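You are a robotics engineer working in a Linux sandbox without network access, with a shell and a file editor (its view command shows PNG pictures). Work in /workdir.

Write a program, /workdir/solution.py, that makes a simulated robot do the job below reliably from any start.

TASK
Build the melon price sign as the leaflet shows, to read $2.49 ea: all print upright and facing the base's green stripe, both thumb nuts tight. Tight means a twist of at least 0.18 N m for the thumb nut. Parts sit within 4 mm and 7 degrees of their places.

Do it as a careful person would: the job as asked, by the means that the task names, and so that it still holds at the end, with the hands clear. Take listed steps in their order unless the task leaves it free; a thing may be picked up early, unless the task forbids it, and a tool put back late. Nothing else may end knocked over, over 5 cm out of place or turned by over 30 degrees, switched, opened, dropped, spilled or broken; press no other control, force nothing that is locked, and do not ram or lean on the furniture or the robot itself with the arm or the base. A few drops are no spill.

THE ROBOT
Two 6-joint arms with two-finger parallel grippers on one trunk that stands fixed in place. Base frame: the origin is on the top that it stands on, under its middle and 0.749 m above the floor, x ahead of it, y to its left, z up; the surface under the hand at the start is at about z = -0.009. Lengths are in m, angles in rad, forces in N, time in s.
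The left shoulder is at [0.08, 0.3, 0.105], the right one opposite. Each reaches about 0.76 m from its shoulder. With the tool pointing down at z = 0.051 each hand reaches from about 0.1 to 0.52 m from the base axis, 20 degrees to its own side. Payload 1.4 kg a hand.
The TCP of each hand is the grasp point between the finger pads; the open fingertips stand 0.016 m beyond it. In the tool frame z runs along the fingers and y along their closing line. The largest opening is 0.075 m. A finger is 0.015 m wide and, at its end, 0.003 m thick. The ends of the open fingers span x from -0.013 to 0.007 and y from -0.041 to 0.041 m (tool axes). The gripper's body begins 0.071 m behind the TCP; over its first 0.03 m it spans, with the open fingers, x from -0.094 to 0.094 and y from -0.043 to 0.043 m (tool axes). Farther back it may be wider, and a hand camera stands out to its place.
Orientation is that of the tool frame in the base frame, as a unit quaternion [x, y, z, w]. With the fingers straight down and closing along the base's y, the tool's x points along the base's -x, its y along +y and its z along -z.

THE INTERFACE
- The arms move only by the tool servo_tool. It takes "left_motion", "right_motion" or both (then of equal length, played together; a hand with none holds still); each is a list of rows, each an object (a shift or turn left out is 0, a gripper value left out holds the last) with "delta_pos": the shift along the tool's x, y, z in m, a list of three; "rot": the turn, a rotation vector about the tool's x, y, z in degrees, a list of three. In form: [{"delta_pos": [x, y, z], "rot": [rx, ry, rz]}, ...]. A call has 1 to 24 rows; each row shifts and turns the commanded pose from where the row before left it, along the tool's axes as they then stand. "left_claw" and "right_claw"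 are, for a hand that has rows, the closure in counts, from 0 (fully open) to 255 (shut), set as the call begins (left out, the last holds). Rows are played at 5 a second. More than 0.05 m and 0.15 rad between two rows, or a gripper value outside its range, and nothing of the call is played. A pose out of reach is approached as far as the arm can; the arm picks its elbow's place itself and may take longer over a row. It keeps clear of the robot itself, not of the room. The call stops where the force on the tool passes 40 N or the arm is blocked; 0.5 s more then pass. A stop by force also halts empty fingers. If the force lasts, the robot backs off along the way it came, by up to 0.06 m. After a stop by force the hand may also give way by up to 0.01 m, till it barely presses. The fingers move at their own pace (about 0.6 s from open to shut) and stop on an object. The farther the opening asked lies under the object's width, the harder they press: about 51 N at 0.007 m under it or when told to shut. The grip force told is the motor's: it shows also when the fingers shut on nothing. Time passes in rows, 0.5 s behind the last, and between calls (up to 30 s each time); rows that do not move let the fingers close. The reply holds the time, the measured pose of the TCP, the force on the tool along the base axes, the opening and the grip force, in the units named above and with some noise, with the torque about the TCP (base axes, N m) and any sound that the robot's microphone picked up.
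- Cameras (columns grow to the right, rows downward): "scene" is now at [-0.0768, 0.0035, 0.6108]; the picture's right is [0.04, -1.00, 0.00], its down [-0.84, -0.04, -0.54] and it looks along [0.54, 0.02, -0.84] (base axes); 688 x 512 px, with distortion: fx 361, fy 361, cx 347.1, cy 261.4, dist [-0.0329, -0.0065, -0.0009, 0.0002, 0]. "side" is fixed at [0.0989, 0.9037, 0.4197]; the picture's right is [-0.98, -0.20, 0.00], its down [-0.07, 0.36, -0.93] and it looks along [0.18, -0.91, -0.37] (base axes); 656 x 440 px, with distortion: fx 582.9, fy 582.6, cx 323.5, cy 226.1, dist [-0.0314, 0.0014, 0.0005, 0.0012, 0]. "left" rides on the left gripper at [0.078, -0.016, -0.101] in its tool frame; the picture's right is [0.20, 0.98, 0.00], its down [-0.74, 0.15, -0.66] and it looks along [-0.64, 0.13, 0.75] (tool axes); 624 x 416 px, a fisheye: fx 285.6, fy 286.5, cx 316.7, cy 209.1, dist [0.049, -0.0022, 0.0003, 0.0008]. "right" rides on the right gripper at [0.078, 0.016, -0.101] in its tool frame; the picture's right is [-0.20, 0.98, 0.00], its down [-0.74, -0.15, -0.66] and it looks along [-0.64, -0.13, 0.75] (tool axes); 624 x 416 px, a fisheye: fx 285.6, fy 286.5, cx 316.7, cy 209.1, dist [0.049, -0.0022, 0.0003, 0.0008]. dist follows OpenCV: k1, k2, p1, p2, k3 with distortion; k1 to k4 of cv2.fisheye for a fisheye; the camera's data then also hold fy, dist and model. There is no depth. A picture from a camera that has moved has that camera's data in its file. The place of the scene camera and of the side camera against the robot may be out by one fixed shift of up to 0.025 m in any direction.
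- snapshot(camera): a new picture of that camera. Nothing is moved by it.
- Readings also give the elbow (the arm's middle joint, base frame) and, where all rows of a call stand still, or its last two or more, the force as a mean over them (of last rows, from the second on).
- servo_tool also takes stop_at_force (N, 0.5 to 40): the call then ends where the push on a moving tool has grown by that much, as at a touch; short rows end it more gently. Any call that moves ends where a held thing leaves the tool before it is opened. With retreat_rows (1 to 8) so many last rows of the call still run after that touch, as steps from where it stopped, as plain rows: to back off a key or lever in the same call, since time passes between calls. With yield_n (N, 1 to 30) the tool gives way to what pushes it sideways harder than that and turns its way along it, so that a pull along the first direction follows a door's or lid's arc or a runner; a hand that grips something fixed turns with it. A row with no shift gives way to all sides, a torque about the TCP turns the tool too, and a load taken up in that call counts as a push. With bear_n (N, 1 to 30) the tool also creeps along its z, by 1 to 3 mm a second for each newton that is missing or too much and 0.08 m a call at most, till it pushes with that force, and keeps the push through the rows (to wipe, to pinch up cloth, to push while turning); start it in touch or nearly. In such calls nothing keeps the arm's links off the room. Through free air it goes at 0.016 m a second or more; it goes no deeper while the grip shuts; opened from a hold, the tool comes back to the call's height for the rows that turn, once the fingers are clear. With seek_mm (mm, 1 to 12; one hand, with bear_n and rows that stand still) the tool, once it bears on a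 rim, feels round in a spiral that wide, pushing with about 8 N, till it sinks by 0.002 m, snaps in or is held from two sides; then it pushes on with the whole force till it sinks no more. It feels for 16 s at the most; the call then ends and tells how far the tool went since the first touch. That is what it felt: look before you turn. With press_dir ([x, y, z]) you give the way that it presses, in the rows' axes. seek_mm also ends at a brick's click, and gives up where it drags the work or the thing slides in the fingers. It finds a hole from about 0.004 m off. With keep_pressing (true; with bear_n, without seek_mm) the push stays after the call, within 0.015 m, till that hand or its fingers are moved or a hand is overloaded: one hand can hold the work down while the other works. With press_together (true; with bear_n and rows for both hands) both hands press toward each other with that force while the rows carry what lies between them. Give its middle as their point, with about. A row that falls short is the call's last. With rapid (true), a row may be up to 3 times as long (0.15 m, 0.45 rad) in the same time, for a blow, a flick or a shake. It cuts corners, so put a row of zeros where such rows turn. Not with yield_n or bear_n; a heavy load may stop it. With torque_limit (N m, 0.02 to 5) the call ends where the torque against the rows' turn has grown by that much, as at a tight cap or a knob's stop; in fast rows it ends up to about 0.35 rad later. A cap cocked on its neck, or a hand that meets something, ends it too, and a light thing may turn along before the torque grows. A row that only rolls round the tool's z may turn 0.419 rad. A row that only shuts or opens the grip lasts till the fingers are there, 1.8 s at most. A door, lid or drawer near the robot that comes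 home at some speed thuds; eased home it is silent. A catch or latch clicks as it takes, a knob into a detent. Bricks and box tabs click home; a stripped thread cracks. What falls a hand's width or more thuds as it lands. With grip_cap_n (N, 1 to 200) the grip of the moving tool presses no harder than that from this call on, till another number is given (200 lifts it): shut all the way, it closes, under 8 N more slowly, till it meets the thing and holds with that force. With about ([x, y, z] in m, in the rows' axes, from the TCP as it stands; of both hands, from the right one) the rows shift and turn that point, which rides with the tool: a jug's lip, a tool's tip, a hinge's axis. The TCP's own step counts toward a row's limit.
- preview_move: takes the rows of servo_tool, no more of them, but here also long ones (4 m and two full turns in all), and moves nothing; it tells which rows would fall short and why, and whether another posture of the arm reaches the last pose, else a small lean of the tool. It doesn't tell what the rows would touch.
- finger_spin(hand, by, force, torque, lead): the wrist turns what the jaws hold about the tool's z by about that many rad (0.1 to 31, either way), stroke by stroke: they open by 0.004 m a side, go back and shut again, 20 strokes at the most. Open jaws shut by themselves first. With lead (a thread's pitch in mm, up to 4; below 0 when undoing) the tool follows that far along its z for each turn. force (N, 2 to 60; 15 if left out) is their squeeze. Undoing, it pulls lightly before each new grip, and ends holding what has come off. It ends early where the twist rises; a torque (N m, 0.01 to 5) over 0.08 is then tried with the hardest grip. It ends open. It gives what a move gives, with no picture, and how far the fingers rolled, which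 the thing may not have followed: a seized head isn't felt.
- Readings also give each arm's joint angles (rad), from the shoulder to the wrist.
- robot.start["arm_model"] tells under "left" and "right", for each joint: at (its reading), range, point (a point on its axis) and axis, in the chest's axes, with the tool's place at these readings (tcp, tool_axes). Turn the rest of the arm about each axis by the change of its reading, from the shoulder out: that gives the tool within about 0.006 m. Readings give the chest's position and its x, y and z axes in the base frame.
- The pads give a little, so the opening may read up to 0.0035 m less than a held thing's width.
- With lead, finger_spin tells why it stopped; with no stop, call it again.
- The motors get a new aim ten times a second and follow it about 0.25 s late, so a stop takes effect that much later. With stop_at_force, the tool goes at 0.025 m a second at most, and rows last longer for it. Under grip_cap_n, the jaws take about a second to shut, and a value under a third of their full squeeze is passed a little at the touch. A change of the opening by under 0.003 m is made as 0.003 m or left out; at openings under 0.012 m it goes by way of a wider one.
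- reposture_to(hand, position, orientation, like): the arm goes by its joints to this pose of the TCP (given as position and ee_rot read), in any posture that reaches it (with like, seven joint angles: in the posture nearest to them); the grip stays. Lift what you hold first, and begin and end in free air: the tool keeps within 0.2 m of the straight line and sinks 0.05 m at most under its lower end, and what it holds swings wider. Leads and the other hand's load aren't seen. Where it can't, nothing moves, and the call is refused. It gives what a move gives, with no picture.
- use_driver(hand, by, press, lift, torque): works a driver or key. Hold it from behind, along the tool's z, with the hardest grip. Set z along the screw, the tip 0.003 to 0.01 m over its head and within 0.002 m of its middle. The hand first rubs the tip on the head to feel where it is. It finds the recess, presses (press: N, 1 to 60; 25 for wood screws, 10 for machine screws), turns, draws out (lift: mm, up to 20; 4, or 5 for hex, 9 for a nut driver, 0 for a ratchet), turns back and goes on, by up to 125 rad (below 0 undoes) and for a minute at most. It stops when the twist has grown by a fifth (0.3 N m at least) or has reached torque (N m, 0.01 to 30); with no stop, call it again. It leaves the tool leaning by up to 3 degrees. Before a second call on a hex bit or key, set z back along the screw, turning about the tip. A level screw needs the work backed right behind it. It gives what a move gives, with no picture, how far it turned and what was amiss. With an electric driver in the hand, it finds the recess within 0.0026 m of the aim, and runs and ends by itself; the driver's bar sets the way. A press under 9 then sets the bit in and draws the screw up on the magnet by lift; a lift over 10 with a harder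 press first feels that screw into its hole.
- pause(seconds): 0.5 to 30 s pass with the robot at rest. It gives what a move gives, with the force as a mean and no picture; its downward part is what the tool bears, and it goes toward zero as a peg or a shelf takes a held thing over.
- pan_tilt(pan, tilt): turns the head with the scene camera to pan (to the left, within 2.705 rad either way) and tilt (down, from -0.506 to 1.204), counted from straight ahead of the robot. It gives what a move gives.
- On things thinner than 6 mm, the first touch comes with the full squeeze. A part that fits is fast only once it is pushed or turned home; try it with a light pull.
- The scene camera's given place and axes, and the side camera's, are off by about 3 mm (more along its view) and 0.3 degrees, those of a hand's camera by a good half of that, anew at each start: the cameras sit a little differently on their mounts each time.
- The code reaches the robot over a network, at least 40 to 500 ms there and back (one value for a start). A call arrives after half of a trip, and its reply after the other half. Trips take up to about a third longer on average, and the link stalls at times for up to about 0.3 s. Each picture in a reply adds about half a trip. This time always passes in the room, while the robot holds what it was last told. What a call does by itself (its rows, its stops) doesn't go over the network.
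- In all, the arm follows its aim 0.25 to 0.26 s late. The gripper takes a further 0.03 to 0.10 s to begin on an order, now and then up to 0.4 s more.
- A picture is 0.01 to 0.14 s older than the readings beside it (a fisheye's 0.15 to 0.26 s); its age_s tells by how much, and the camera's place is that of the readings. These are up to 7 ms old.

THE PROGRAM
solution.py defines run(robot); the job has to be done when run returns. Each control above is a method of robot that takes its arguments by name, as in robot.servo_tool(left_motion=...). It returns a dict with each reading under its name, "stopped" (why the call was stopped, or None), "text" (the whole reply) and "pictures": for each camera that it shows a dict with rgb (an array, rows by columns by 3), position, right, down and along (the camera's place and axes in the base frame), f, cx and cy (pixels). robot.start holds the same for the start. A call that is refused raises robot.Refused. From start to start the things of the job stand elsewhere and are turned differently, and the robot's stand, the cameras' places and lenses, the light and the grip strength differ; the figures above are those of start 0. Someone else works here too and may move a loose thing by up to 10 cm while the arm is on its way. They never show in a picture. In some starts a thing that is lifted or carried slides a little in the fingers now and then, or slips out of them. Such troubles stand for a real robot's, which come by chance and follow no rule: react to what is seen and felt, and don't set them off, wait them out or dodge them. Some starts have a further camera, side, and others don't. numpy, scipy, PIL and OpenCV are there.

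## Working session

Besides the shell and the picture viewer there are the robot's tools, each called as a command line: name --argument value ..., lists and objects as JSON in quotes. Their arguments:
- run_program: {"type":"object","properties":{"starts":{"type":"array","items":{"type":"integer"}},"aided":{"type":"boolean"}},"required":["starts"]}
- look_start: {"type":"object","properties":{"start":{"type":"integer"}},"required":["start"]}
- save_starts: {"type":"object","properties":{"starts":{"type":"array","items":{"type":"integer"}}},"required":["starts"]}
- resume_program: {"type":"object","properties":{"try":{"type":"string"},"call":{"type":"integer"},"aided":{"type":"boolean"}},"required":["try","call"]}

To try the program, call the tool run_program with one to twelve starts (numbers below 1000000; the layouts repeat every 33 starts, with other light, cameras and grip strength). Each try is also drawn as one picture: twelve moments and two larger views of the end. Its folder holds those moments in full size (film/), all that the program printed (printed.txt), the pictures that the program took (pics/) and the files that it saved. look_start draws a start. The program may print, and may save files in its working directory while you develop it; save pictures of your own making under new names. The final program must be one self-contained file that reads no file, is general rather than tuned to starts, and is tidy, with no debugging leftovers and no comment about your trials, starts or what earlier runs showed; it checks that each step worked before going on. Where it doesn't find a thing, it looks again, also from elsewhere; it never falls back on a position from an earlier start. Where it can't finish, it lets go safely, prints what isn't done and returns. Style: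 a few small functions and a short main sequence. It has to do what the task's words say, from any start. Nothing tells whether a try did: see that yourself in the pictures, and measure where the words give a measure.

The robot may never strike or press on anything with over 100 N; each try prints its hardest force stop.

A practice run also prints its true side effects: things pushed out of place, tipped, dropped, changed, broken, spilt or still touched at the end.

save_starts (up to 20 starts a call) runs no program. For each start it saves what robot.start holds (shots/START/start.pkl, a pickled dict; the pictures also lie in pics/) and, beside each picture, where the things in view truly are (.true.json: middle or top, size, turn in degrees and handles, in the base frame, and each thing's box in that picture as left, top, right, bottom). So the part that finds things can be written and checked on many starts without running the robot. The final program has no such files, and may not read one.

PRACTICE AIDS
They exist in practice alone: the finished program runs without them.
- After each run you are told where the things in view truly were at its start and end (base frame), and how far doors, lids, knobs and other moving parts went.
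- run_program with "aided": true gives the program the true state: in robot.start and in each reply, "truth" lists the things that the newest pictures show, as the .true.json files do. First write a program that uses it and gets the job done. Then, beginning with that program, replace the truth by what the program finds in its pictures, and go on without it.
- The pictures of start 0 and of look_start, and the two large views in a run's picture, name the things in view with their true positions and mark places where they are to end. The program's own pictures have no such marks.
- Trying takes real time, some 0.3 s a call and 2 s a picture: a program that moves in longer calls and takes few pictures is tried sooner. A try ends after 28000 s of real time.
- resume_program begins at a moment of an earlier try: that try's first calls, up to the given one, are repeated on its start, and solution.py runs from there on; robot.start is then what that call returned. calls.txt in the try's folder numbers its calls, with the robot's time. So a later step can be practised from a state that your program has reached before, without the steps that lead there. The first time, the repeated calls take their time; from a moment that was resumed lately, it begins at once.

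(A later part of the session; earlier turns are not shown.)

```bash
cd /workdir; ls; wc -l src/*.py; cat src/h_task.py
```

```text
dev
ed
lg
lk
mk.sh
nut
pics
runs
shots
solution.py
src
start0
view
   114 src/a_geom.py
   151 src/b_shapes.py
   285 src/c_belief.py
   323 src/d_vision.py
   177 src/e_motion.py
   194 src/f_plan.py
   382 src/g_find.py
   594 src/h_task.py
  2220 total


# ---------------------------------------------------------------- taking and handing over

def approach(arm, part, grasp, opening):
    """Goes to the part and closes in on it by sight, until it is between the open fingers."""
    open_to(arm, opening)
    near, halfway, _, far = way_out(arm, part.pose() @ grasp)
    travel(arm, arm.joints(part.pose() @ grasp @ far))
    for stop, tolerance in ((far, .002), (halfway, .002), (near, .002), (np.eye(4), .001)):
        if look(arm, part).lacks(part, .2 if arm.other().held() else .4):
            raise Astray(f'the {part.name} is not where it was')
        settle(arm, lambda: part.pose() @ grasp @ stop, tolerance)


def close_on(arm, part, width):
    arm.grip(0, wait=4)
    note('GRIP', arm.opening * 1000)
    if not max(.001, width - .006) < arm.opening < width + .002:
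        let_go(arm, width)
        raise Astray(f'the {part.name} is not between the fingers')


def take_hold(arm, part, grasp, width, lean=np.eye(4)):
    approach(arm, part, grasp @ lean, min(width + SPARE, .075))
    close_on(arm, part, width)
    slip = untwist(inv(arm.pose()) @ part.pose() @ grasp) * [1, 0, 1, 0, 1, 0]
    part.attach(arm, twist(slip) @ inv(grasp), doubt(.5, .7, grasp))
    part.loosen(part.slide(1, 1.5))


def deepened(arm, job, grasp, width):
    """A grasp close to the ground, lowered until the fingertips touch down or would be in the way at the seat."""
    pose = job.part.pose()
    grasps = inv(pose) @ shift(z=-np.arange(0, .006, .0005)) @ pose @ grasp
    touching = Room(arm, [job.part]).clearance(arm.joints(pose @ grasps @ job.lean), width) < -.0003
    cost = handling_cost(arm, job.part, job.way(job.turn, job.tip), grasps, np.full(len(grasps), width))
    return grasps[np.argmax(touching | (cost > cost[0] + 5)) * touching.any()]


def pick(arm, job, grasp, width):
    part = job.part
    make_way(arm.other(), [arm.joints(part.pose() @ grasp @ job.lean @ STANDOFF)])
    part.homes = [(part.parent, part.local(), 2 * part.play())]
    part.loosen(part.play())
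    take_hold(arm, part, deepened(arm, job, grasp, width), width, job.lean)
    for T in (shift(z=.008) @ arm.pose(), above(arm, arm.pose(), .03, .06)):
        steer(arm, T, pace=.15)
    look(arm, part)


def hold_out(arm, part):
    """Holds the part between the arms with its front toward the other hand's side."""
    places = np.vstack([meeting_places(arm.cell) for _ in range(3)])
    tools, room = places @ inv(part.local()), Room(arm, postures=[])
    cost = strain(room, [(tools, np.full(len(tools), arm.opening))]) + places[:, :3, 1] @ [-1, -2 * SIDE[arm.hand], 2]
    q = arm.joints(tools[np.argsort(cost)[:40]])
    q = q[np.argmax(np.minimum(room.clearance(q, arm.opening, True), .04))]
    make_way(arm.other(), [q])
    travel(arm, q)


def find_in_hand(part):
    """Finds anew, with both cameras, how a held part sits between the fingers."""
    arm = part.parent
    hold_out(arm, part)
    photos = close_ups(arm.cell, (arm.pose() @ PAD)[:3, 3]) + [Photo(arm)]
    slips = PAD @ turn('y', np.linspace(-.9, .9, 13)) @ inv(PAD) @ part.rest @ shift(z=np.array([[0], [-.008], [.008], [-.016]]))
    choose(photos, part, [(arm, T, part.slide(5, 4)) for T in [part.local(), *slips.reshape(-1, 4, 4)]], detail=.25, least=.4)


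def hand_over(arm, part, grasp, width):
    """The arm takes the part out of the other hand."""
    giver, places = arm.other(), np.vstack([meeting_places(arm.cell) for _ in range(3)])
    hold, openings = places @ inv(part.local()), np.full(len(places), width + SPARE)
    cost = strain(Room(arm, [part], []), [(places @ grasp, openings), (places @ grasp @ STANDOFF, openings)])
    cost += strain(Room(giver, postures=[]), [(hold, openings), (hold @ STANDOFF, openings)])
    places, hold, cost = (a[np.isfinite(cost)] for a in (places, hold, cost))
    if not len(places):
        raise Setback(f'no place to hand over the {part.name}')
    gap = np.minimum(Room(giver, postures=[]).clearance(giver.joints(hold), giver.opening, True),
                     Room(arm, [part], []).clearance(arm.joints(places @ grasp @ STANDOFF), width + SPARE))
    cost += (np.maximum(.05 - gap, 0) / .015) ** 2 + .3 * norm(giver.joints(hold) - giver.q, axis=1)
    meeting = giver.joints(hold[np.argmin(cost)])
    make_way(arm, [meeting])
    travel(giver, meeting)
    look(giver, part)
    take_hold(arm, part, grasp, width)
    let_go(giver, giver.opening)
    look(arm, part)


def let_go(arm, width):
    arm.grip(width + SPARE, wait=3)
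    steer(arm, arm.pose() @ way_out(arm, arm.pose())[-1])


def put_down(arm):
    """Sets the held part on a free patch of the table, if possible where both arms reach it; upright if it stands well."""
    cell, part, room = arm.cell, arm.held(), Room(arm, postures=[])
    x, y, yaw = cell.random.uniform([.14, -.5, -PI], [.5, .5, PI], (3000, 3)).T
    spots = cell.table.pose() @ shift(x, y) @ turn('z', yaw)
    if part.shape not in (NUT, BAR):
        spots = spots @ shift(z=max(apply(part.local(), part.shape.points)[:, 2].max(), .016)) @ DOWN @ part.local()
    tools, openings = spots @ inv(part.local()), np.full(len(spots), arm.opening + SPARE)
    cost = strain(room, [(shift(z=z) @ tools, openings) for z in (.004, LIFT)])
    room.poses, room.halves = room.poses[1:], room.halves[1:]
    space = room.gaps(apply(spots, part.shape.points), 0).min(1)
    cost += np.where(space > .015, .3 / np.clip(space, .015, .1), np.inf)
    cost += sum(40 * np.maximum(np.hypot(x - .06, y - .3 * s) - .42, 0) for s in SIDE.values())
    if not np.isfinite(cost.min()):
        raise Setback(f'no room to put down the {part.name}')
    spot, tool = spots[np.argmin(cost)], tools[np.argmin(cost)]
    make_way(arm.other(), [arm.joints(tool)])
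    travel(arm, arm.joints(shift(z=LIFT) @ tool))
    settle(arm, lambda: shift(z=.006) @ tool, .002)
    steer(arm, shift(z=-.003) @ tool, pace=.1)
    part.attach(cell.table, inv(cell.table.pose()) @ spot, doubt([3, 3, 0], [0, 0, 2]))
    let_go(arm, arm.opening)
    look(arm)


def choose_twin(cell, job):
    """Of two like parts that are still to be had, lets the job take the handier one."""
    def cost():
        try:
            return job.cost if plan(cell, job)[-1] is not cell.table else 100
        except Setback:
            return np.inf

    def swap():
        a.__dict__, b.__dict__ = b.__dict__, a.__dict__
        a.name, b.name = b.name, a.name

    a, b = job.part, cell.things[job.part.name.replace(' 1', ' 2')]
    if a is not b and a.parent not in cell.arms:
        before = cost()
        swap()
        if cost() > before:
            swap()


def fetch(cell, job):
    """Gets the part into the hand that can seat it."""
    for _ in range(8):
        if job.part.unread and job.part.parent in cell.arms:
            hold_out(job.part.parent, job.part)
            find_front(cell, job.part)
            continue
        (arm, *grip), *rest = plan(cell, job)
        if job.part.parent is not arm:
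            pick(arm, job, *grip)
        elif not rest:
            return arm
        elif rest[0] is cell.table:
            job.relays += 1
            put_down(arm)
        else:
            hand_over(arm.other(), job.part, *rest[0][1:])
    raise Setback(f'no hand can seat the {job.part.name}')


# ---------------------------------------------------------------- seating

THREAD = .005
TIPS = (.22, -.22, .12, -.12, 0)
SLANTS = (.052, -.052)


class Job:
    """A part and its way in: marks are where its two ends enter, as (thing, x, z); depth is how far it then sinks.

    It comes down from the height rise, keeping aside along x from the part next to it, at one of the turns
    about its upright axis, and leaning sideways by one of the tips."""

    def __init__(self, part, marks, half, depth, rise=.02, aside=0., turns=(0,), tips=(0,)):
        self.part, self.marks, self.half, self.depth = part, marks, half, depth
        self.rise, self.aside, self.manners = rise, aside, list(itertools.product(turns, tips))
        self.turn, self.tip, self.lean, self.long = 0, 0, LEANS[0], half > .1
        self.cameras, self.chain, self.tried, self.relays, self.unseen = [], [], [], 0, 0

    def mouth(self, end=0):
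        """The frame where the end -1 or 1 of the part, or its middle, enters."""
        frames = [host.pose() @ shift(x, 0, z) for host, x, z in self.marks]
        a, b = (T[:3, 3] for T in frames)
        y = np.cross(frames[0][:3, 2] + frames[1][:3, 2], b - a)
        axes = np.transpose([b - a, y, np.cross(b - a, y)])
        T = shift(*(a + b + end * (b - a)) / 2)
        T[:3, :3] = axes / norm(axes, axis=0)
        return T

    def seat(self):
        return self.mouth() @ shift(z=-self.depth)

    def place(self):
        """The part's seat as (host, pose on it, doubt)."""
        host = self.marks[0][0].root() if self.long else self.marks[0][0]
        local = inv(host.pose()) @ self.seat()
        return host, shift(z=local[2, 3]) if self.long else local, self.part.play()

    def seated(self):
        return self.part.parent is self.place()[0] and all(norm(self.miss(end) + self.depth * UP) < .0045 for end in (-1, 1))

    def way(self, angle, tip):
        """Poses that the hand has to take the part through; less is asked of a grasp that is already made."""
        held, corner = self.part.parent in self.part.cell.arms, np.sign(tip) * self.half
        swings = [turn('z', a) @ shift(z=z) for a in (-.6, .6) for z in (-THREAD, 0)] * (self.part.shape is NUT and not held)
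        tipped = [shift(corner, 0, self.depth + z) @ turn('y', tip) @ shift(-corner) for z in (.002 * held - .006, .009) if tip]
        lifted = shift(self.aside, 0, self.depth + np.array([.009, self.rise]))
        return self.seat() @ np.array([shift(z=.002 * held), *swings, *tipped, *lifted]) @ turn('z', angle)

    def reluctance(self, arm, grasps, angle, tip):
        """Cost of tipping the part less than is best or away from the camera, and of doing again what has not worked."""
        blind = tip * self.long * (turn('z', angle) @ grasps @ arm.camera.local())[:, 0, 3] < 0
        return 40 * (self.manners[0][1] - abs(tip)) + 2 * blind + 5 * self.tried.count((arm, tip))

    def foot(self, end=0):
        return turn('z', -self.turn) @ shift(end * self.half)

    def miss(self, end=0):
        """Where that end of the part is against its mouth."""
        return (inv(self.mouth(end)) @ self.part.pose() @ self.foot(end))[:3, 3]

    def tool(self, offset, end=0):
        """The tool pose that holds that end at an offset from its mouth."""
        return self.mouth(end) @ offset @ inv(self.part.local() @ self.foot(end))


def watch(job, sought=None):
    """Looks at the part and its seat, both of which may have given a little."""
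    arm = job.cameras[0]
    if arm.held():
        job.part.loosen(job.part.slide(.2, .3))
    shake(arm.cell)
    guide(job)
    photos = [look(camera, sought) for camera in job.cameras]
    guide(job)
    note('   ..', job.miss(-1) * 1000, job.miss(1) * 1000, arm.cell.last[arm.hand + '_contact_force'])
    job.unseen = max(0, job.unseen + (1 if seen_share(photos, job.part) < .55 else -1))
    return photos


def guide(job):
    """Takes in that an end which has entered is held in line by its slot."""
    for end, (host, _, _) in zip((-1, 1), job.marks):
        point, (_, normal, _, origin) = (job.part.pose() @ job.foot(end))[:3, 3], host.pose()[:3].T
        if job.miss(end)[2] < -.004 and abs(normal @ (point - origin)) < .004:
            host.belief.impose(normal @ (point_sway(job.part, point) - point_sway(host, point)), normal @ (point - origin), .0007)


def shake(cell):
    """The parts of the sign may have rocked in their seats, or come back to rest."""
    base, *parts = cell.load_of(cell.things['base'])
    for part in parts:
        cell.belief.blur(part.at, .8 * part.play(), keep=.6)


def wanted(job):
    rows = []
    for end, (host, _, _) in zip((-1, 1), job.marks):
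        point = job.mouth(end)[:3, 3]
        rows.append(job.mouth()[:3, :3].T @ (point_sway(job.part, point) - point_sway(host, point)))
    return np.vstack(rows)


def call_watcher(arm, job):
    """Brings the other camera to watch the part go in."""
    postures = [arm.joints(job.tool(shift(z=z)) @ back) for z in (.006, -job.depth) for back in (np.eye(4), STANDOFF)] + [arm.q]
    things = [job.part] + arm.cell.load_of(arm.cell.things['base'])
    if take_view(arm.other(), things, job.mouth()[:3, 3], wanted(job) * np.tile([.7, 1, .5], 2)[:, None], postures):
        job.cameras.append(arm.other())


def held_up(arm, job, offset, end=0):
    """How far an end of the part stays over the offset, apart from what the arm trails by while it feels no push."""
    trail = np.clip(arm.pose()[2, 3] - job.tool(offset, end)[2, 3], 0, .006) * (arm.push < 3.5)
    return job.miss(end)[2] - offset[2, 3] - trail


def enter(arm, job, end, slant):
    """Lines an end of the part up over its mouth and lowers it; tells whether it went in."""
    def hover(height):
        steer(arm, job.tool(shift(z=height) @ slant, end))
        learn(arm, job.tool(shift(z=height if height > .002 else job.miss(end)[2]) @ slant, end))

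    def astray():
        return max(np.abs((job.miss(e) - slant[:3, 3])[:2] * [.4 if end else 1, 1]).max() for e in ([end] if end else [-1, 1]))

    for attempt in range(4):
        for _ in range(3):
            hover(.003)
            if astray() < .0006:
                break
        watch(job)
        if job.unseen > 5:
            raise Astray(f'the {job.part.name} has shifted in the hand')
        if job.miss(end)[2] > .01:
            raise Setback(f'the {job.part.name} is caught on the way to its seat')
        if astray() < .0008:
            break
    if astray() > .004:
        raise Setback(f'the {job.part.name} cannot be lined up')
    height = min(job.miss(end)[2], .003)
    while job.miss(end)[2] > -min(.003, 1.2 * job.half * abs(job.tip) or 1):
        if held_up(arm, job, shift(z=height) @ slant, end) > (.004 if end else .007):
            return False
        height -= .002
        note('down', height * 1000)
        hover(height)
        watch(job)
    return True


def push_home(arm, job):
    """Pushes the part down to its seat, rocking it where it sticks."""
    angle = min(.04, .0015 / job.half)
    for rock in [np.eye(4)] + [turn(axis, s * a) for axis, a in zip('zyx', (angle, angle, .04)) for s in (1, -1)]:
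        height = job.miss()[2]
        while held_up(arm, job, shift(z=height) @ rock) < .007 and job.miss()[2] > -job.depth - .002:
            height = min(height, job.miss()[2]) - (.012 if height > .02 - job.depth else .004)
            steer(arm, job.tool(shift(z=height) @ rock), pace=.15)
            note('push', height * 1000, job.miss() * 1000)
            if job.long:
                watch(job)
        steer(arm, shift(z=-.001) @ arm.pose())
        watch(job)
        if job.miss()[2] < .003 - job.depth:
            break
    if not all(-.008 - job.depth < job.miss(end)[2] < -.55 * job.depth for end in (-1, 1)):
        raise Setback(f'the {job.part.name} sticks')


def release(arm, job):
    """Lets go of the part in its seat and checks by its edges and its colour that it stays there."""
    part, short = job.part, job.miss()[2] > .003 - job.depth
    part.attach(*job.place())
    part.loosen(doubt([0, 0, 5 * short], 0))
    job.turn = 0
    let_go(arm, arm.opening)
    found, expected = np.sum([tally(photo, part) for photo in watch(job)], 0)
    if (found + 1 < expected * [.45, .3 * (part.shape is not POST)]).any():
        lose(arm.cell, job)
        raise Astray(f'the {part.name} did not stay in its place')
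    if not job.seated():
        raise Setback(f'the {part.name} is not fully down')
    note('SITS', job.miss(-1) * 1000, job.miss(1) * 1000)


def bring(arm, job):
    """Carries the part over its seat, where both cameras see it."""
    def overhead():
        return above(arm, job.tool(shift(job.aside)), .01, job.rise)

    make_way(arm.other(), [arm.joints(job.tool(shift(z=z))) for z in (0, job.rise)])
    travel(arm, arm.joints(overhead()))
    job.cameras, job.unseen = [arm], 0
    if watch(job, job.part)[0].lacks(arm.cell.things['base']):
        raise Astray('the base is not where it was')
    call_watcher(arm, job)
    watch(job, job.part)
    settle(arm, overhead, .002)


def put_in(arm, job, ends, slants):
    """Lowers the part and lets these ends enter one after the other, each at its slant."""
    steer(arm, job.tool(shift(job.aside, 0, .009) @ slants[0], ends[0]), pace=.2)
    watch(job)
    for end, slant in zip(ends, slants):
        note('STEP', end)
        if not any(enter(arm, job, end, slant) for _ in range(4)):
            raise Setback(f'the {job.part.name} does not go in')


def tip_in(arm, job):
    """Puts a topper's tab in corner first, slides it to the end of the slot and rights it."""
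    end = np.sign(job.tip)
    put_in(arm, job, [end], [shift(-.003 * end) @ turn('y', job.tip)])
    for angle in np.linspace(job.tip, 0, 4):
        steer(arm, job.tool(shift(.0015 * end, 0, -.006) @ turn('y', angle), end), pace=.15)
        watch(job)


def seat(arm, job):
    bring(arm, job)
    job.tried.append((arm, job.tip))
    if job.long:
        ends = np.sign(job.tip) * np.array([1, -1])
        put_in(arm, job, ends, shift(-.002 * ends * (job.part.shape is not BAR)) @ turn('y', job.tip))
    elif job.tip:
        tip_in(arm, job)
    else:
        put_in(arm, job, [0], [np.eye(4)])
    push_home(arm, job)
    release(arm, job)


# ---------------------------------------------------------------- tightening

STROKE_STEP = .12
TIGHT = .36


def longest_stroke(cell, nut):
    """The arm, the grasp and the angles about the stud for the longest clockwise stroke."""
    angles, strokes = np.arange(PI, -2 * PI, -STROKE_STEP), []
    for arm, tilt in itertools.product(cell.arms, np.radians(range(15, 41, 5))):
        grasp, room = shift(z=.013 + .0025 * tilt) @ turn('y', -tilt) @ DOWN @ inv(PAD), Room(arm, [nut], [])
        stages = [(nut.pose() @ shift(z=z - nut.local()[2, 3]) @ turn('z', angles) @ grasp, 0 * angles + .04) for z in (.154, .161)]
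        cost = strain(room, stages)
        for good, run in itertools.groupby(range(len(angles)), lambda k: cost[k] < 5):
            run = list(run)
            if good and len(run) > 4:
                strokes.append((min(len(run), 20) - 12 * tilt, arm, grasp, angles[run][:22]))
    if not strokes:
        raise Setback(f'no hand can turn the {nut.name}')
    return max(strokes, key=first)[1:]


def swing(arm, nut, grasp, angles, **options):
    q = arm.joints(nut.pose() @ turn('z', angles) @ grasp)
    return arm.drive(q[1:] + lead(arm, np.diff(q, axis=0)), **options)


def swung(arm, nut, grasp, angles):
    """How many of the angles of a stroke the hand has passed."""
    return np.argmin(norm(arm.joints(nut.pose() @ turn('z', angles) @ grasp) - arm.q, axis=1))


def pull_tight(arm, nut, grasp, angles):
    """Turns on in small steps until the twist has been high enough twice running; tells whether it was."""
    twists = [0]
    for angle in np.arange(angles[swung(arm, nut, grasp, angles)], angles[-1], -.03):
        swing(arm, nut, shift(z=-.002) @ grasp, np.array([angle + .03, angle]))
        twists.append(arm.torque)
        if min(twists[-2:]) > TIGHT:
            break
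    note('twists', 100 * np.array(twists))
    return min(twists[-2:]) > TIGHT


def tighten(cell, job):
    """Runs the nut down its stud stroke by stroke, until it holds the full twist right from a fresh grip."""
    nut, snug = job.part, False
    arm, grasp, angles = longest_stroke(cell, nut)
    note('STROKES', arm.hand, np.degrees(np.ptp(angles)), np.degrees(np.arccos(-grasp[2, 2])))
    make_way(arm.other(), arm.joints(nut.pose() @ turn('z', angles[::3]) @ grasp))
    job.cameras, start = [arm], turn('z', angles[0]) @ grasp
    approach(arm, nut, turn('z', angles[len(angles) // 2]) @ grasp, .04)
    for _ in range(80):
        swing(arm, nut, grasp, angles[max(swung(arm, nut, grasp, angles), 1)::-1])
        watch(job)
        settle(arm, lambda: nut.pose() @ start, .0015, 2)
        close_on(arm, nut, NUT.size[0])
        resists = snug or not swing(arm, nut, shift(z=-.001) @ grasp, angles, torque_limit=.2)
        pulled = resists and pull_tight(arm, nut, grasp, angles)
        turned = swung(arm, nut, grasp, angles) * STROKE_STEP
        tight, snug, sunk = snug and pulled and turned < .4, arm.torque > .2, turned / (2 * PI) * MM
        note('STROKE', turned, nut.local()[2, 3] * 1000, arm.torque, cell.last[arm.hand + '_contact_force'])
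        nut.attach(nut.parent, shift(STUD * MM, 0, np.clip(nut.local()[2, 3] - sunk, .154, .161)), doubt(.3, [.3, .3, 0]))
        arm.grip(.04)
        if tight:
            let_go(arm, NUT.size[0])
            if job.miss()[2] > -job.depth - THREAD / 2:
                raise Setback(f'the {nut.name} binds before it is down')
            return
    raise Setback(f'the {nut.name} does not get tight')


# ---------------------------------------------------------------- the job


def jobs_of(things):
    base, bar, posts = things['base'], things['cross bar'], [things['post 1'], things['post 2']]

    def into(name, host, x, half, depth, **options):
        return Job(things[name], [(host, x + end * half, host.shape.size[2]) for end in (-1, 1)], abs(half), depth, **options)

    jobs = [into(f'tile {sign}', base, .041 * (i - 2), .018, .012, rise=.07, aside=.007)
            for i, sign in enumerate(['$', '2.', '4', '9', 'ea'])]
    jobs += [into(f'post {i}', base, -.116 * s, .012 * s, .019, rise=.07, aside=-.009) for i, s in ((1, 1), (2, -1))]
    jobs += [Job(things[name], [(post, .0057, .143) for post in posts], .1103, depth, rise=.03, tips=SLANTS)
             for name, depth in (('origin strip', .0665), ('name panel', .049))]
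    jobs += [Job(bar, [(post, STUD * MM, .167) for post in posts], .119, .024, turns=(0, PI), tips=SLANTS)]
    jobs += [Job(things[f'nut {i + 1}'], [(post, STUD * MM + x, .167) for x in (-MM, MM)], MM, .0075,
                 turns=np.radians(range(0, 360, 30))) for i, post in enumerate(posts)]
    toppers = [into(name, bar, x, .012, .009, tips=TIPS) for name, x in (('melon topper', -.045), ('star topper', .045))]
    foot = min((arm.foot for arm in base.cell.arms), key=lambda T: norm(T[:3, 3] - things['star topper'].middle()))
    return jobs + sorted(toppers, key=lambda job: job.marks[0][1] * (inv(base.pose()) @ foot)[0, 3])


def lose(cell, job):
    """Gives up the part's place; it may be back where it came from, in its seat or anywhere on the table."""
    job.part.homes, job.part.fallen, job.turn = job.part.homes[:1] + [job.place()], True, 0
    job.part.attach(cell.table, AWAY, doubt(0, 0))


def regroup(cell, job):
    """After a setback: feels whether the part is still held, and if so draws it out of its seat."""
    arm = job.part.parent
    if arm in cell.arms:
        arm.grip(0, wait=4)
        if arm.opening < .001:
            return lose(cell, job)
        job.part.loosen(job.part.slide(3, 3))
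        look(arm, job.part)
        if norm(job.miss()[:2]) < .01 and job.miss()[2] < .008:
            steer(arm, shift(z=.012 - job.miss()[2]) @ arm.pose(), pace=.15)


def fit(cell, job):
    for thing in (cell.things['base'], job.part):
        if len(thing.unread) > 1:
            find_front(cell, thing)
    if not job.seated():
        choose_twin(cell, job)
        seat(fetch(cell, job), job)
    if job.part.shape is NUT:
        tighten(cell, job)


def persist(cell, job):
    """Fits one part, trying again after setbacks; tells whether it went without any."""
    trouble = None
    for attempt in range(10):
        try:
            if trouble:
                regroup(cell, job)
                park_both(cell)
                job.part.fallen |= isinstance(trouble, Astray) and attempt > 1
                if isinstance(trouble, Astray) or attempt % 3 == 0 or job.part.lost():
                    take_stock(cell, [cell.things['base'], job.part])
                    if job.part.parent in cell.arms:
                        find_in_hand(job.part)
            fit(cell, job)
            return not trouble
        except Setback as setback:
            print(f'{job.part.name}: {setback}')
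            note('SETBACK', setback)
            trouble = setback
    raise trouble


def inspect(cell, jobs):
    """Looks the sign over; returns the jobs whose parts aren't seen in their seats, and looks for these elsewhere."""
    photos = survey(cell, NARROW_VIEWS + WIDE_VIEWS)
    take_stock(cell, [cell.things['base']], photos)
    for photo in photos:
        with photo:
            photo.match_all()
    note('INSPECT', np.array([100 * seen_share(photos, job.part) for job in jobs]))
    missing = [job for job in jobs if seen_share(photos, job.part) < .45]
    for job in missing:
        lose(cell, job)
        if not search(photos, job.part):
            job.part.attach(*job.place())
    return missing


def build(cell, jobs):
    """Works the list off. After setbacks and at the end it looks the sign over and fits again what has come out."""
    done = []
    while jobs:
        smooth = persist(cell, jobs[0])
        done.append(jobs.pop(0))
        missing = [] if smooth and jobs else inspect(cell, done)
        for job in missing:
            persist(cell, job)
    if missing:
        jobs += inspect(cell, missing)
    if jobs:
        raise Setback('not seen in place at the end')


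def withdraw(arm):
    """Leaves the hand empty and clear of everything."""
    try:
        if arm.held():
            put_down(arm)
        make_way(arm, [arm.other().q])
    except Setback as setback:
        print(f'The {arm.hand} hand stays where it is: {setback}')


def run(robot):
    cell, jobs = Cell(robot), []
    try:
        explore(cell)
        jobs = jobs_of(cell.things)
        build(cell, jobs)
        print('The sign is built.')
    except (Setback, robot.Refused) as reason:
        print(f'Not done ({reason}):', ', '.join(job.part.name for job in jobs) or 'the whole sign')
    for arm in sorted(cell.arms, key=lambda arm: not arm.held()):
        withdraw(arm)
```

```bash
cd /workdir; cat src/e_motion.py; cat src/c_belief.py
```

```text
# ---------------------------------------------------------------- moving without touching

PARK = np.array([0, -.6, 1.45, 1.48, 0, 0])
ESCAPE = np.array([.025, .06, .12])
MAST = np.vstack([beads((0, 0, 10), (0, 0, 50), 58, 2), beads((-5, 0, 110), (-130, 0, 600), 35, 10)])


class Room:
    """All that an arm must keep clear of. Spared things are left out; postures are those of the other arm."""

    def __init__(self, arm, spared=(), postures=None):
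        self.arm, self.load = arm, arm.held()
        solids = arm.cell.solids([self.load, *spared])
        self.poses, self.halves = inv([T for T, _ in solids]), np.array([half for _, half in solids])
        other = arm.other()
        groups = other.balls(other.q, 0)[:1]
        for q in [other.q] if postures is None else postures:
            groups += [(centres, radii + .012 * (radii > .03)) for centres, radii in other.balls(q, other.opening)[1:]]
        self.posts = np.vstack([MAST, np.column_stack(joined(groups))])

    def gaps(self, centres, radii):
        """Clearance of each ball from the surroundings."""
        gap = ball_gaps(centres, radii, self.posts[:, :3], self.posts[:, 3])
        points = np.ascontiguousarray(centres.reshape(-1, 3).T)
        for T, half in zip(self.poses, self.halves):
            outside = np.maximum(np.abs(T[:3, :3] @ points + T[:3, 3:]) - half[:, None], 0)
            gap = np.minimum(gap, np.sqrt((outside ** 2).sum(0)).reshape(gap.shape) - radii)
        return gap

    def check(self, q, opening, loaded=False):
        """Centres and clearances of the arm's balls, for a list of readings q."""
        groups = self.arm.balls(q, opening)
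        if loaded and self.load:
            points = self.load.shape.points
            groups.append((apply(self.arm.frames(q)[-1] @ self.load.local(), points), np.full(len(points), .002)))
        (centres, radii), outer = joined(groups[1:]), joined(groups[4:])
        gap = self.gaps(centres, radii)
        own = gap[:, -len(outer[1]):]
        np.minimum(own, ball_gaps(*outer, *joined(groups[:3])) + .005, out=own)
        return centres, gap

    def clearance(self, q, opening, loaded=False):
        return self.check(q, opening, loaded)[1].min(1) if len(q) else np.zeros(0)


def joined(groups):
    return np.concatenate([c for c, _ in groups], -2), np.concatenate([r for _, r in groups])


def ball_gaps(centres, radii, others, other_radii):
    square = ((centres ** 2).sum(-1)[..., None] + (others ** 2).sum(-1)[..., None, :]
              - 2 * centres @ np.swapaxes(others, -1, -2))
    return (np.sqrt(np.abs(square)) - other_radii).min(-1) - radii


def route(arm, goal):
    """A joint path to the goal that keeps a margin, which may shrink only toward its two ends."""
    room, random = Room(arm), arm.cell.random
    end_centres, end_gaps = room.check(np.array([arm.q, goal]), arm.opening, True)
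    end_margins = end_gaps - .3 * np.abs(end_gaps) - .001

    def free(a, b, margin=.025, growth=.15):
        for step in (.2, .025):
            q = np.linspace(a, b, int(np.abs(b - a).max() / step) + 3)
            centres, gaps = room.check(q, arm.opening, True)
            away = norm(centres[:, None] - end_centres, axis=-1)
            if wrist_radius(q).min() < .04 or (gaps < np.minimum(margin, (end_margins + growth * away).min(1))).any():
                return False
        return True

    if end_gaps[1].min() < -.004:
        return []
    if free(arm.q, goal):
        return [goal]
    trees = [[[arm.q]], [[goal]]]
    for tree in trees:
        T = arm.frames(tree[0][0])[-1]
        for way_out in (T @ shift(z=-ESCAPE), shift(z=ESCAPE) @ T, T @ shift(ESCAPE, 0, -ESCAPE), T @ shift(-ESCAPE, 0, -ESCAPE)):
            path = tree[0]
            for via in arm.clip(arm.joints(way_out)):
                if free(path[-1], via, growth=.06):
                    path = path + [via]
                    tree.append(path)
    for attempt in range(500):
        caution, boldness = (.025 - attempt * 3e-5, .15 - attempt * 2e-4), min(1, .15 + attempt / 80)
        via = arm.q + np.clip(random.uniform(-.3, 1.3), 0, 1) * (goal - arm.q)
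        via[1:5] += random.uniform(0, boldness) * (PARK - via)[1:5]
        via = arm.clip(np.clip(via + random.normal(0, .4 * boldness * random.random(), 6), LOW + .03, HIGH - .03))
        reached = []
        for tree in trees:
            nearest = sorted(tree, key=lambda path: norm(path[-1] - via))[:3]
            reached.append(next((path + [via] for path in nearest if free(path[-1], via, *caution)), None))
            tree += filter(None, reached[-1:])
        if all(reached):
            rest, path = reached[0] + reached[1][-2::-1], []
            while len(rest) > 1:
                rest = rest[next(k for k in range(len(rest) - 1, 0, -1) if k == 1 or free(rest[0], rest[k])):]
                path.append(rest[0])
            return path
    return []


def reach(arm, q):
    """Goes to the readings q if there is a free way; tells whether there was."""
    for load in filter(None, [arm.held(), arm.other().held()]):
        load.loosen(load.slide(2, 1))
    for _ in range(2):
        path = route(arm, arm.clip(q))
        if not path:
            return False
        arm.bias *= .3
        if arm.drive(path[:-1] + [path[-1] + lead(arm, path[-1] - [arm.q, *path][-2])]):
            arm.trim_aim()
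            break
    return True


def travel(arm, q):
    if not reach(arm, q):
        raise Setback(f'no free way for the {arm.hand} arm')


def lead(arm, step):
    """How far the command must run ahead for the joints to make this step against their friction."""
    return FRICTION * np.clip(step / .002, -1, 1) + arm.bias


def make_way(arm, postures):
    """Parks the arm high up and clear of the postures that the other arm is going to take."""
    parks = PARK + np.outer([0, .5, 1, -.5, 1.4], [SIDE[arm.hand], 0, 0, 0, 0, 0])
    parks[:, 5] = 0 if arm.held() else arm.q[5]
    theirs = joined([group for q in postures for group in arm.other().balls(q, .075)])
    room = np.minimum(ball_gaps(*joined(arm.balls(parks, .075)[2:]), *theirs).min(1), .09)
    order = np.argsort((Room(arm, postures=[]).clearance(parks, .075) < .03) - room, kind='stable')
    return any(np.abs(arm.q - q).max() < .1 or reach(arm, q) for q in parks[order])


def park_both(cell):
    """Parks the arms in whichever order they get past each other."""
    for arm in 2 * cell.arms:
        make_way(arm, [arm.other().q])


def open_to(arm, opening):
    """Sets the opening of the empty hand, after withdrawing it if something is near the fingers."""
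    if abs(arm.opening - opening) < .002:
        return
    if min(Room(arm).clearance(arm.q[None], w)[0] for w in np.linspace(arm.opening, opening, 4)) < .005:
        if not make_way(arm, [arm.other().q]):
            raise Setback(f'no room to open the {arm.hand} hand')
    arm.grip(opening)


def steer(arm, T, pace=.4):
    """Moves the tool in a straight line to a pose close by."""
    move, ahead = untwist(inv(arm.pose()) @ T), lead(arm, arm.joints(T) - arm.q)
    shares = np.linspace(0, 1, int(max(norm(move[:3]) / .015, norm(move[3:]) / .13)) + 2)[1:]
    arm.drive([arm.joints(arm.pose() @ twist(move * u)) + ahead for u in shares], pace)


def learn(arm, T, gain=.4):
    """Remembers by how much the joints fell short of the tool pose T."""
    bias = arm.bias + gain * (arm.joints(T) - arm.q)
    move = jacobian(arm.frames(arm.q), T[:3, 3]) @ bias
    arm.bias = bias / max(1, norm(move[:3]) / .009, norm(move[3:]) / .03, norm(bias) / .08)


def settle(arm, target, tolerance=.001, tries=4):
    """Steers until the tool is at the pose that target() gives."""
    for _ in range(tries):
        error = untwist(inv(arm.pose()) @ target())
        if norm(error[:3]) + .03 * norm(error[3:]) < tolerance:
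            break
        steer(arm, target())
        learn(arm, target())


# ---------------------------------------------------------------- what is where

class Setback(Exception):
    """A step did not work out and may be tried again."""


class Astray(Setback):
    """Something is not where it was thought to be."""


class Belief:
    """One Gaussian over all uncertain numbers: arm calibration, lenses, poses of things."""

    def __init__(self):
        self.mean, self.cov = np.zeros(0), np.zeros((0, 0))

    def add(self, sigma):
        at = np.arange(len(sigma)) + len(self.mean)
        self.mean, self.cov = np.pad(self.mean, (0, len(at))), np.pad(self.cov, (0, len(at)))
        self.blur(at, np.diag(sigma))
        return at

    def root(self):
        return np.linalg.cholesky(self.cov + 1e-13 * np.eye(len(self.cov)))

    def impose(self, row, excess, sigma):
        """Takes in that a combination of the numbers is too high by the excess, give or take sigma."""
        gain = self.cov @ row / (row @ self.cov @ row + sigma ** 2)
        self.mean, self.cov = self.mean - gain * excess, self.cov - np.outer(gain, row @ self.cov)

    def blur(self, at, noise, keep=1.):
        """Lets the numbers fade to the share keep and adds the columns of noise as new doubt."""
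        scale = np.ones(len(self.mean))
        scale[at] = keep
        self.mean, self.cov = self.mean * scale, self.cov * np.outer(scale, scale)
        self.cov[np.ix_(at, at)] += noise @ noise.T


def doubt(shifts, turns, frame=np.eye(4)):
    """Pose noise in mm and degrees along the axes of a frame."""
    return adjoint(frame) * np.r_[np.multiply(shifts, [MM] * 3), np.multiply(turns, [PI / 180] * 3)]


class Frame:
    """An uncertain pose that rides on its parent."""

    def __init__(self, belief, parent, local, noise):
        self.belief, self.at = belief, belief.add([0] * 6)
        self.attach(parent, local, noise)

    def attach(self, parent, local, noise):
        self.parent, self.rest = parent, local
        self.belief.blur(self.at, noise, keep=0)

    def loosen(self, noise):
        self.belief.blur(self.at, noise)

    def local(self):
        return self.rest @ twist(self.belief.mean[self.at])

    def pose(self):
        return self.parent.pose() @ self.local() if self.parent else self.local()

    def sway(self):
        """The twist of this frame in the room per unit of each uncertain number."""
        J = self.parent.sway() if self.parent else np.zeros((6, len(self.belief.mean)))
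        J[:, self.at] = adjoint(self.pose())
        return J


class Thing(Frame):
    def __init__(self, cell, name, shape, parent, local, noise):
        super().__init__(cell.belief, parent, local, noise)
        self.cell, self.name, self.shape = cell, name, shape
        self.homes, self.fallen, self.unread = [], False, (-1, 1) * (shape is BASE)
        cell.things[name] = self

    def root(self):
        """The thing on the table or in a hand that carries this one."""
        return self.parent.root() if isinstance(self.parent, Thing) else self

    def lost(self):
        return self.middle()[2] < -1

    def middle(self):
        return (self.pose() @ [0, 0, self.shape.size[2] / 2, 1])[:3]

    def reverse(self, axis):
        """Takes the thing to be turned by half a turn about its middle."""
        T = shift(z=self.shape.size[2] / 2) @ turn(axis, PI) @ shift(z=-self.shape.size[2] / 2)
        self.attach(self.parent, self.local() @ T, adjoint(T) @ self.belief.root()[self.at])

    def drift(self, mm, degrees, pose=None, askew=False):
        """Doubt about a thing that may have been pushed along the table, or may even lie askew."""
        size, middle = self.shape.size, shift(z=self.shape.size[2] / 2)
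        if askew:
            return doubt(.7 * mm, np.degrees(mm * MM / np.sqrt(size @ size - size ** 2)), middle)
        middle[:3, :3] = (self.pose() if pose is None else pose)[:3, :3].T
        return doubt([mm, mm, 0], [0, 0, max(degrees, mm * self.fallen * .06 / size.max())], middle)

    def slide(self, mm, degrees):
        """Doubt about a held thing that may have slid and turned between the pads."""
        by_edges = self.shape.size[1] < .01 and abs(self.local()[1, 1]) < .5
        return doubt([mm, mm / 20, mm], degrees * np.array([.3, 3, .3] if by_edges else [.1, 1, .1]), inv(self.local()) @ PAD)

    def play(self):
        """Doubt about a part that sits loosely in its seat, or in its holder."""
        if self.shape.size[0] > .1:
            return doubt([.7, .7, .2], [3 if self.root().shape is PANEL_HOLDER else .2 if self.shape is BAR else .5, .1, .2])
        return doubt([.4, .4, .1], [3 if self.shape.size[1] < .01 else .4, .4, 1.5])

    def solids(self):
        """Its boxes as (pose, half size)."""
        boxes = self.shape.boxes
        return list(zip(self.pose() @ shift(*boxes[:, :3].T), boxes[:, 3:]))


MASSES = np.array([[0, 0, 0, 0], [0, 0, .13, 1.24], [.12, 0, .055, .85], [.05, 0, -.055, .46],
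                   [0, 0, 0, .35], [-.005, 0, -.04, .5]])
OFFSET = np.array([.005, .008, .009, .05, .04, .055])
LEVERS = np.array([[0, 0, 0, .24, 0, 0], [0, 0, 0, 0, -.166, .044], [0] * 6])
WOBBLE = np.array([.0015, .0007, .0008, .0015, .0018, .002])
PLAY = np.array([.0027, .0002, 0, .0015, .0025, .0005])
SAG = np.array([0, .001, .0012, .008, .012, 0])
FRICTION = np.radians([.2, .5, .38, .3, .27, .28])
STILL = {'delta_pos': [0, 0, 0]}


class Arm:
    """One arm: its readings, its commanded pose, and the errors between readings and truth."""

    def __init__(self, cell, hand):
        self.cell, self.hand, belief, start = cell, hand, cell.belief, cell.robot.start
        self.foot = shift(.06, .3 * SIDE[hand])
        self.stand = Frame(belief, None, self.foot @ turn('y', -.015), doubt(1.5, [.25, .4, .2]))
        self.at = belief.add(np.r_[np.zeros(6), WOBBLE, PLAY / 2, SAG / 2, .005, .005, .003])
        belief.blur(np.r_[self.at[:6], self.at[24:]], np.r_[np.eye(6), LEVERS] * OFFSET)
        belief.mean[self.at[12:24]] = np.r_[PLAY, SAG]
        self.q, self.lash, self.bias = np.zeros((3, 6))
        self.read(start)
        self.aim, self.aim_doubt = links(hand, self.q)[-1], np.zeros((6, 6))
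        self.camera = Frame(belief, self, inv(self.aim) @ camera_pose(start['pictures'][hand]),
                            doubt([1.3, 1.3, 2], .2))
        self.lens = belief.add([.003, .8, .8])

    def read(self, reply):
        a, s = reply[self.hand + '_joint angles'], SIDE[self.hand]
        frames = links(self.hand, np.array([-s * a[0], a[1], a[3], a[4], s * (a[5] - PI / 2), s * a[6]]))
        frames[-1][:3, 3] = reply[self.hand + '_position']
        step = joints_for(self.hand, frames[-1]) - self.q
        self.q = self.q + step
        self.opening = reply[self.hand + '_grip_width']
        self.push, self.torque = reply[self.hand + '_contact_force'][2], reply[self.hand + '_wrist_torque'][2]
        self.lash = np.clip(self.lash - step / .003, -1, 1)
        centres = np.array([apply(T, m[:3])[0] for T, m in zip(frames, MASSES)])
        load = np.array([np.cross(MASSES[j:, 3] @ (centres[j:] - frames[j][:3, 3]), -9.8 * UP)
                         @ frames[j][:3, AXES[j]] for j in range(6)])
        self.bend = np.hstack([np.eye(6), np.eye(6), np.diag(np.clip(40 * load + self.lash, -1, 1)), np.diag(load)])
        self.wobble(min(1, norm(step) / .5))

    def wobble(self, share):
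        """A move renews this share of the errors that differ from one posture to the next."""
        self.cell.belief.blur(self.at[6:12], np.diag(WOBBLE) * (share + .2 * (share > .002)) ** .5, (1 - share) ** .5)

    def miss(self, q):
        """What the true joint angles have over the readings q."""
        errors = self.cell.belief.mean[self.at]
        return self.bend @ errors[:24] + joints_per_shift(self.hand, q) @ errors[24:]

    def frames(self, q):
        """True link frames at the readings q."""
        root = self.stand.pose() @ inv(self.foot)
        return [root @ T for T in links(self.hand, q + self.miss(q))]

    def joints(self, T):
        """Readings at which the tool truly is at T; out of reach the elbow's is that of a straight arm."""
        q = true = joints_for(self.hand, self.foot @ inv(self.stand.pose()) @ T)
        for _ in range(2 if q.size > 200 else 5):
            q = true - self.miss(q)
        return np.where(true[..., 2:3] > .4, q, true)

    def limits(self, q):
        """The range of the readings near q; the true joints must keep within theirs too."""
        miss = self.miss(q)
        return LOW - np.minimum(miss, 0), HIGH - np.maximum(miss, 0)

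    def clip(self, q):
        return np.clip(q, *self.limits(q))

    def slack(self, q):
        """How far the joints are from their nearest limit, and from postures in which the arm can't be steered."""
        low, high = self.limits(q)
        return np.min([(q - low).min(-1), (high - q).min(-1), q[..., 2] - .5, 8 * (wrist_radius(q) - .05)], 0)

    def pose(self):
        return self.frames(self.q)[-1]

    def sway(self):
        J = self.stand.sway()
        J[:, self.at] = jacobian(self.frames(self.q), np.zeros(3)) @ np.c_[self.bend, joints_per_shift(self.hand, self.q)]
        return J

    def balls(self, q, opening):
        """Groups of (centres in the room, radii)."""
        frames = self.frames(q)
        return [(apply(frames[link], balls[:, :3]), balls[:, 3]) for link, balls in arm_balls(self.hand, opening)]

    def other(self):
        return next(arm for arm in self.cell.arms if arm is not self)

    def held(self):
        return next((thing for thing in self.cell.things.values() if thing.parent is self), None)

    def play(self, rows, **options):
        """Runs rows; tells whether they were all played in full."""
        for i in range(0, len(rows), 24):
            reply = self.cell.robot.servo_tool(**{self.hand + '_motion': rows[i:i + 24]}, **options)
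            self.cell.read(reply)
            if reply['stopped'] or 'out of reach' in reply['text']:
                self.aim = links(self.hand, self.q - FRICTION * self.lash * (not reply['stopped']))[-1]
                self.aim_doubt = np.eye(6) * (0 if reply['stopped'] else .02) ** 2
                if reply['stopped'] and 'torque' not in reply['stopped']:
                    self.other().aim = links(self.other().hand, self.other().q)[-1]
                    raise Setback(reply['stopped'])
                return False
        return True

    def drive(self, path, pace=1., **options):
        """Commands straight joint moves through the points of a path; tells whether they were played in full."""
        rows, here = [], self.q
        for goal in map(self.clip, path):
            begin = joints_for(self.hand, self.aim)
            probe = links(self.hand, np.linspace(begin, goal, 9))[-1]
            steps = np.array([untwist(step) for step in inv(probe[:-1]) @ probe[1:]])
            count = 8 * max(norm(steps[:, :3], axis=1).max() / .04, norm(steps[:, 3:], axis=1).max() / .14) / pace
            for T in links(self.hand, np.linspace(begin, goal, int(count) + 2)[1:])[-1]:
                step, self.aim = untwist(inv(self.aim) @ T), T
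                rows.append({'delta_pos': step[:3].tolist(), 'rot': np.degrees(step[3:]).tolist()})
            rows += [STILL] * int(count * pace > 1)
        played = self.play(rows, **options)
        lag = untwist(inv(self.aim) @ links(self.hand, self.q)[-1])
        if norm(lag[:3]) > .03 or norm(lag[3:]) > .2:
            if path[-1] is not here:
                self.drive([self.q])
            self.aim = links(self.hand, self.q)[-1] if path[-1] is here else self.aim
            raise Setback(f'the {self.hand} arm is held back')
        return played

    def trim_aim(self):
        """Corrects the commanded pose, which the robot never tells, by where the arm has come to rest in free air."""
        frames = links(self.hand, self.q)
        H, noise = inv(jacobian(frames, np.zeros(3))), doubt(1, .12, frames[-1])
        spread = self.aim_doubt + noise @ noise.T
        gain = spread @ H.T @ inv(H @ spread @ H.T + .008 ** 2 * np.eye(6))
        self.aim = twist(gain @ (self.q - FRICTION * self.lash / 2 - joints_for(self.hand, self.aim))) @ self.aim
        self.aim_doubt = spread - gain @ H @ spread

    def grip(self, opening, wait=2):
        self.play([STILL] * wait, **{self.hand + '_claw': int(np.clip(round(255 * (1 - opening / .075)), 0, 255))})


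class Cell:
    """The robot and all that is known of the table in front of it."""

    def __init__(self, robot):
        self.robot, self.belief, self.things = robot, Belief(), {}
        self.random = np.random.default_rng(0)
        self.table = Frame(self.belief, None, shift(z=-.006), doubt([0, 0, 4], 0))
        self.arms = [Arm(self, hand) for hand in SIDE]

    def read(self, reply):
        for arm in self.arms:
            arm.read(reply)

    def solids(self, spared):
        """Boxes of the table, the arms' foot plates and all things but the spared ones."""
        return ([(self.table.pose() @ shift(z=-.1), np.array([2, 2, .1]))]
                + [(arm.foot @ shift(z=-.008), np.array([.04, .1, .01])) for arm in self.arms]
                + [solid for thing in self.things.values() if thing not in spared for solid in thing.solids()])

    def load_of(self, thing):
        """The thing, followed by all that it carries."""
        return [thing] + [part for other in self.things.values() if other.parent is thing for part in self.load_of(other)]
```

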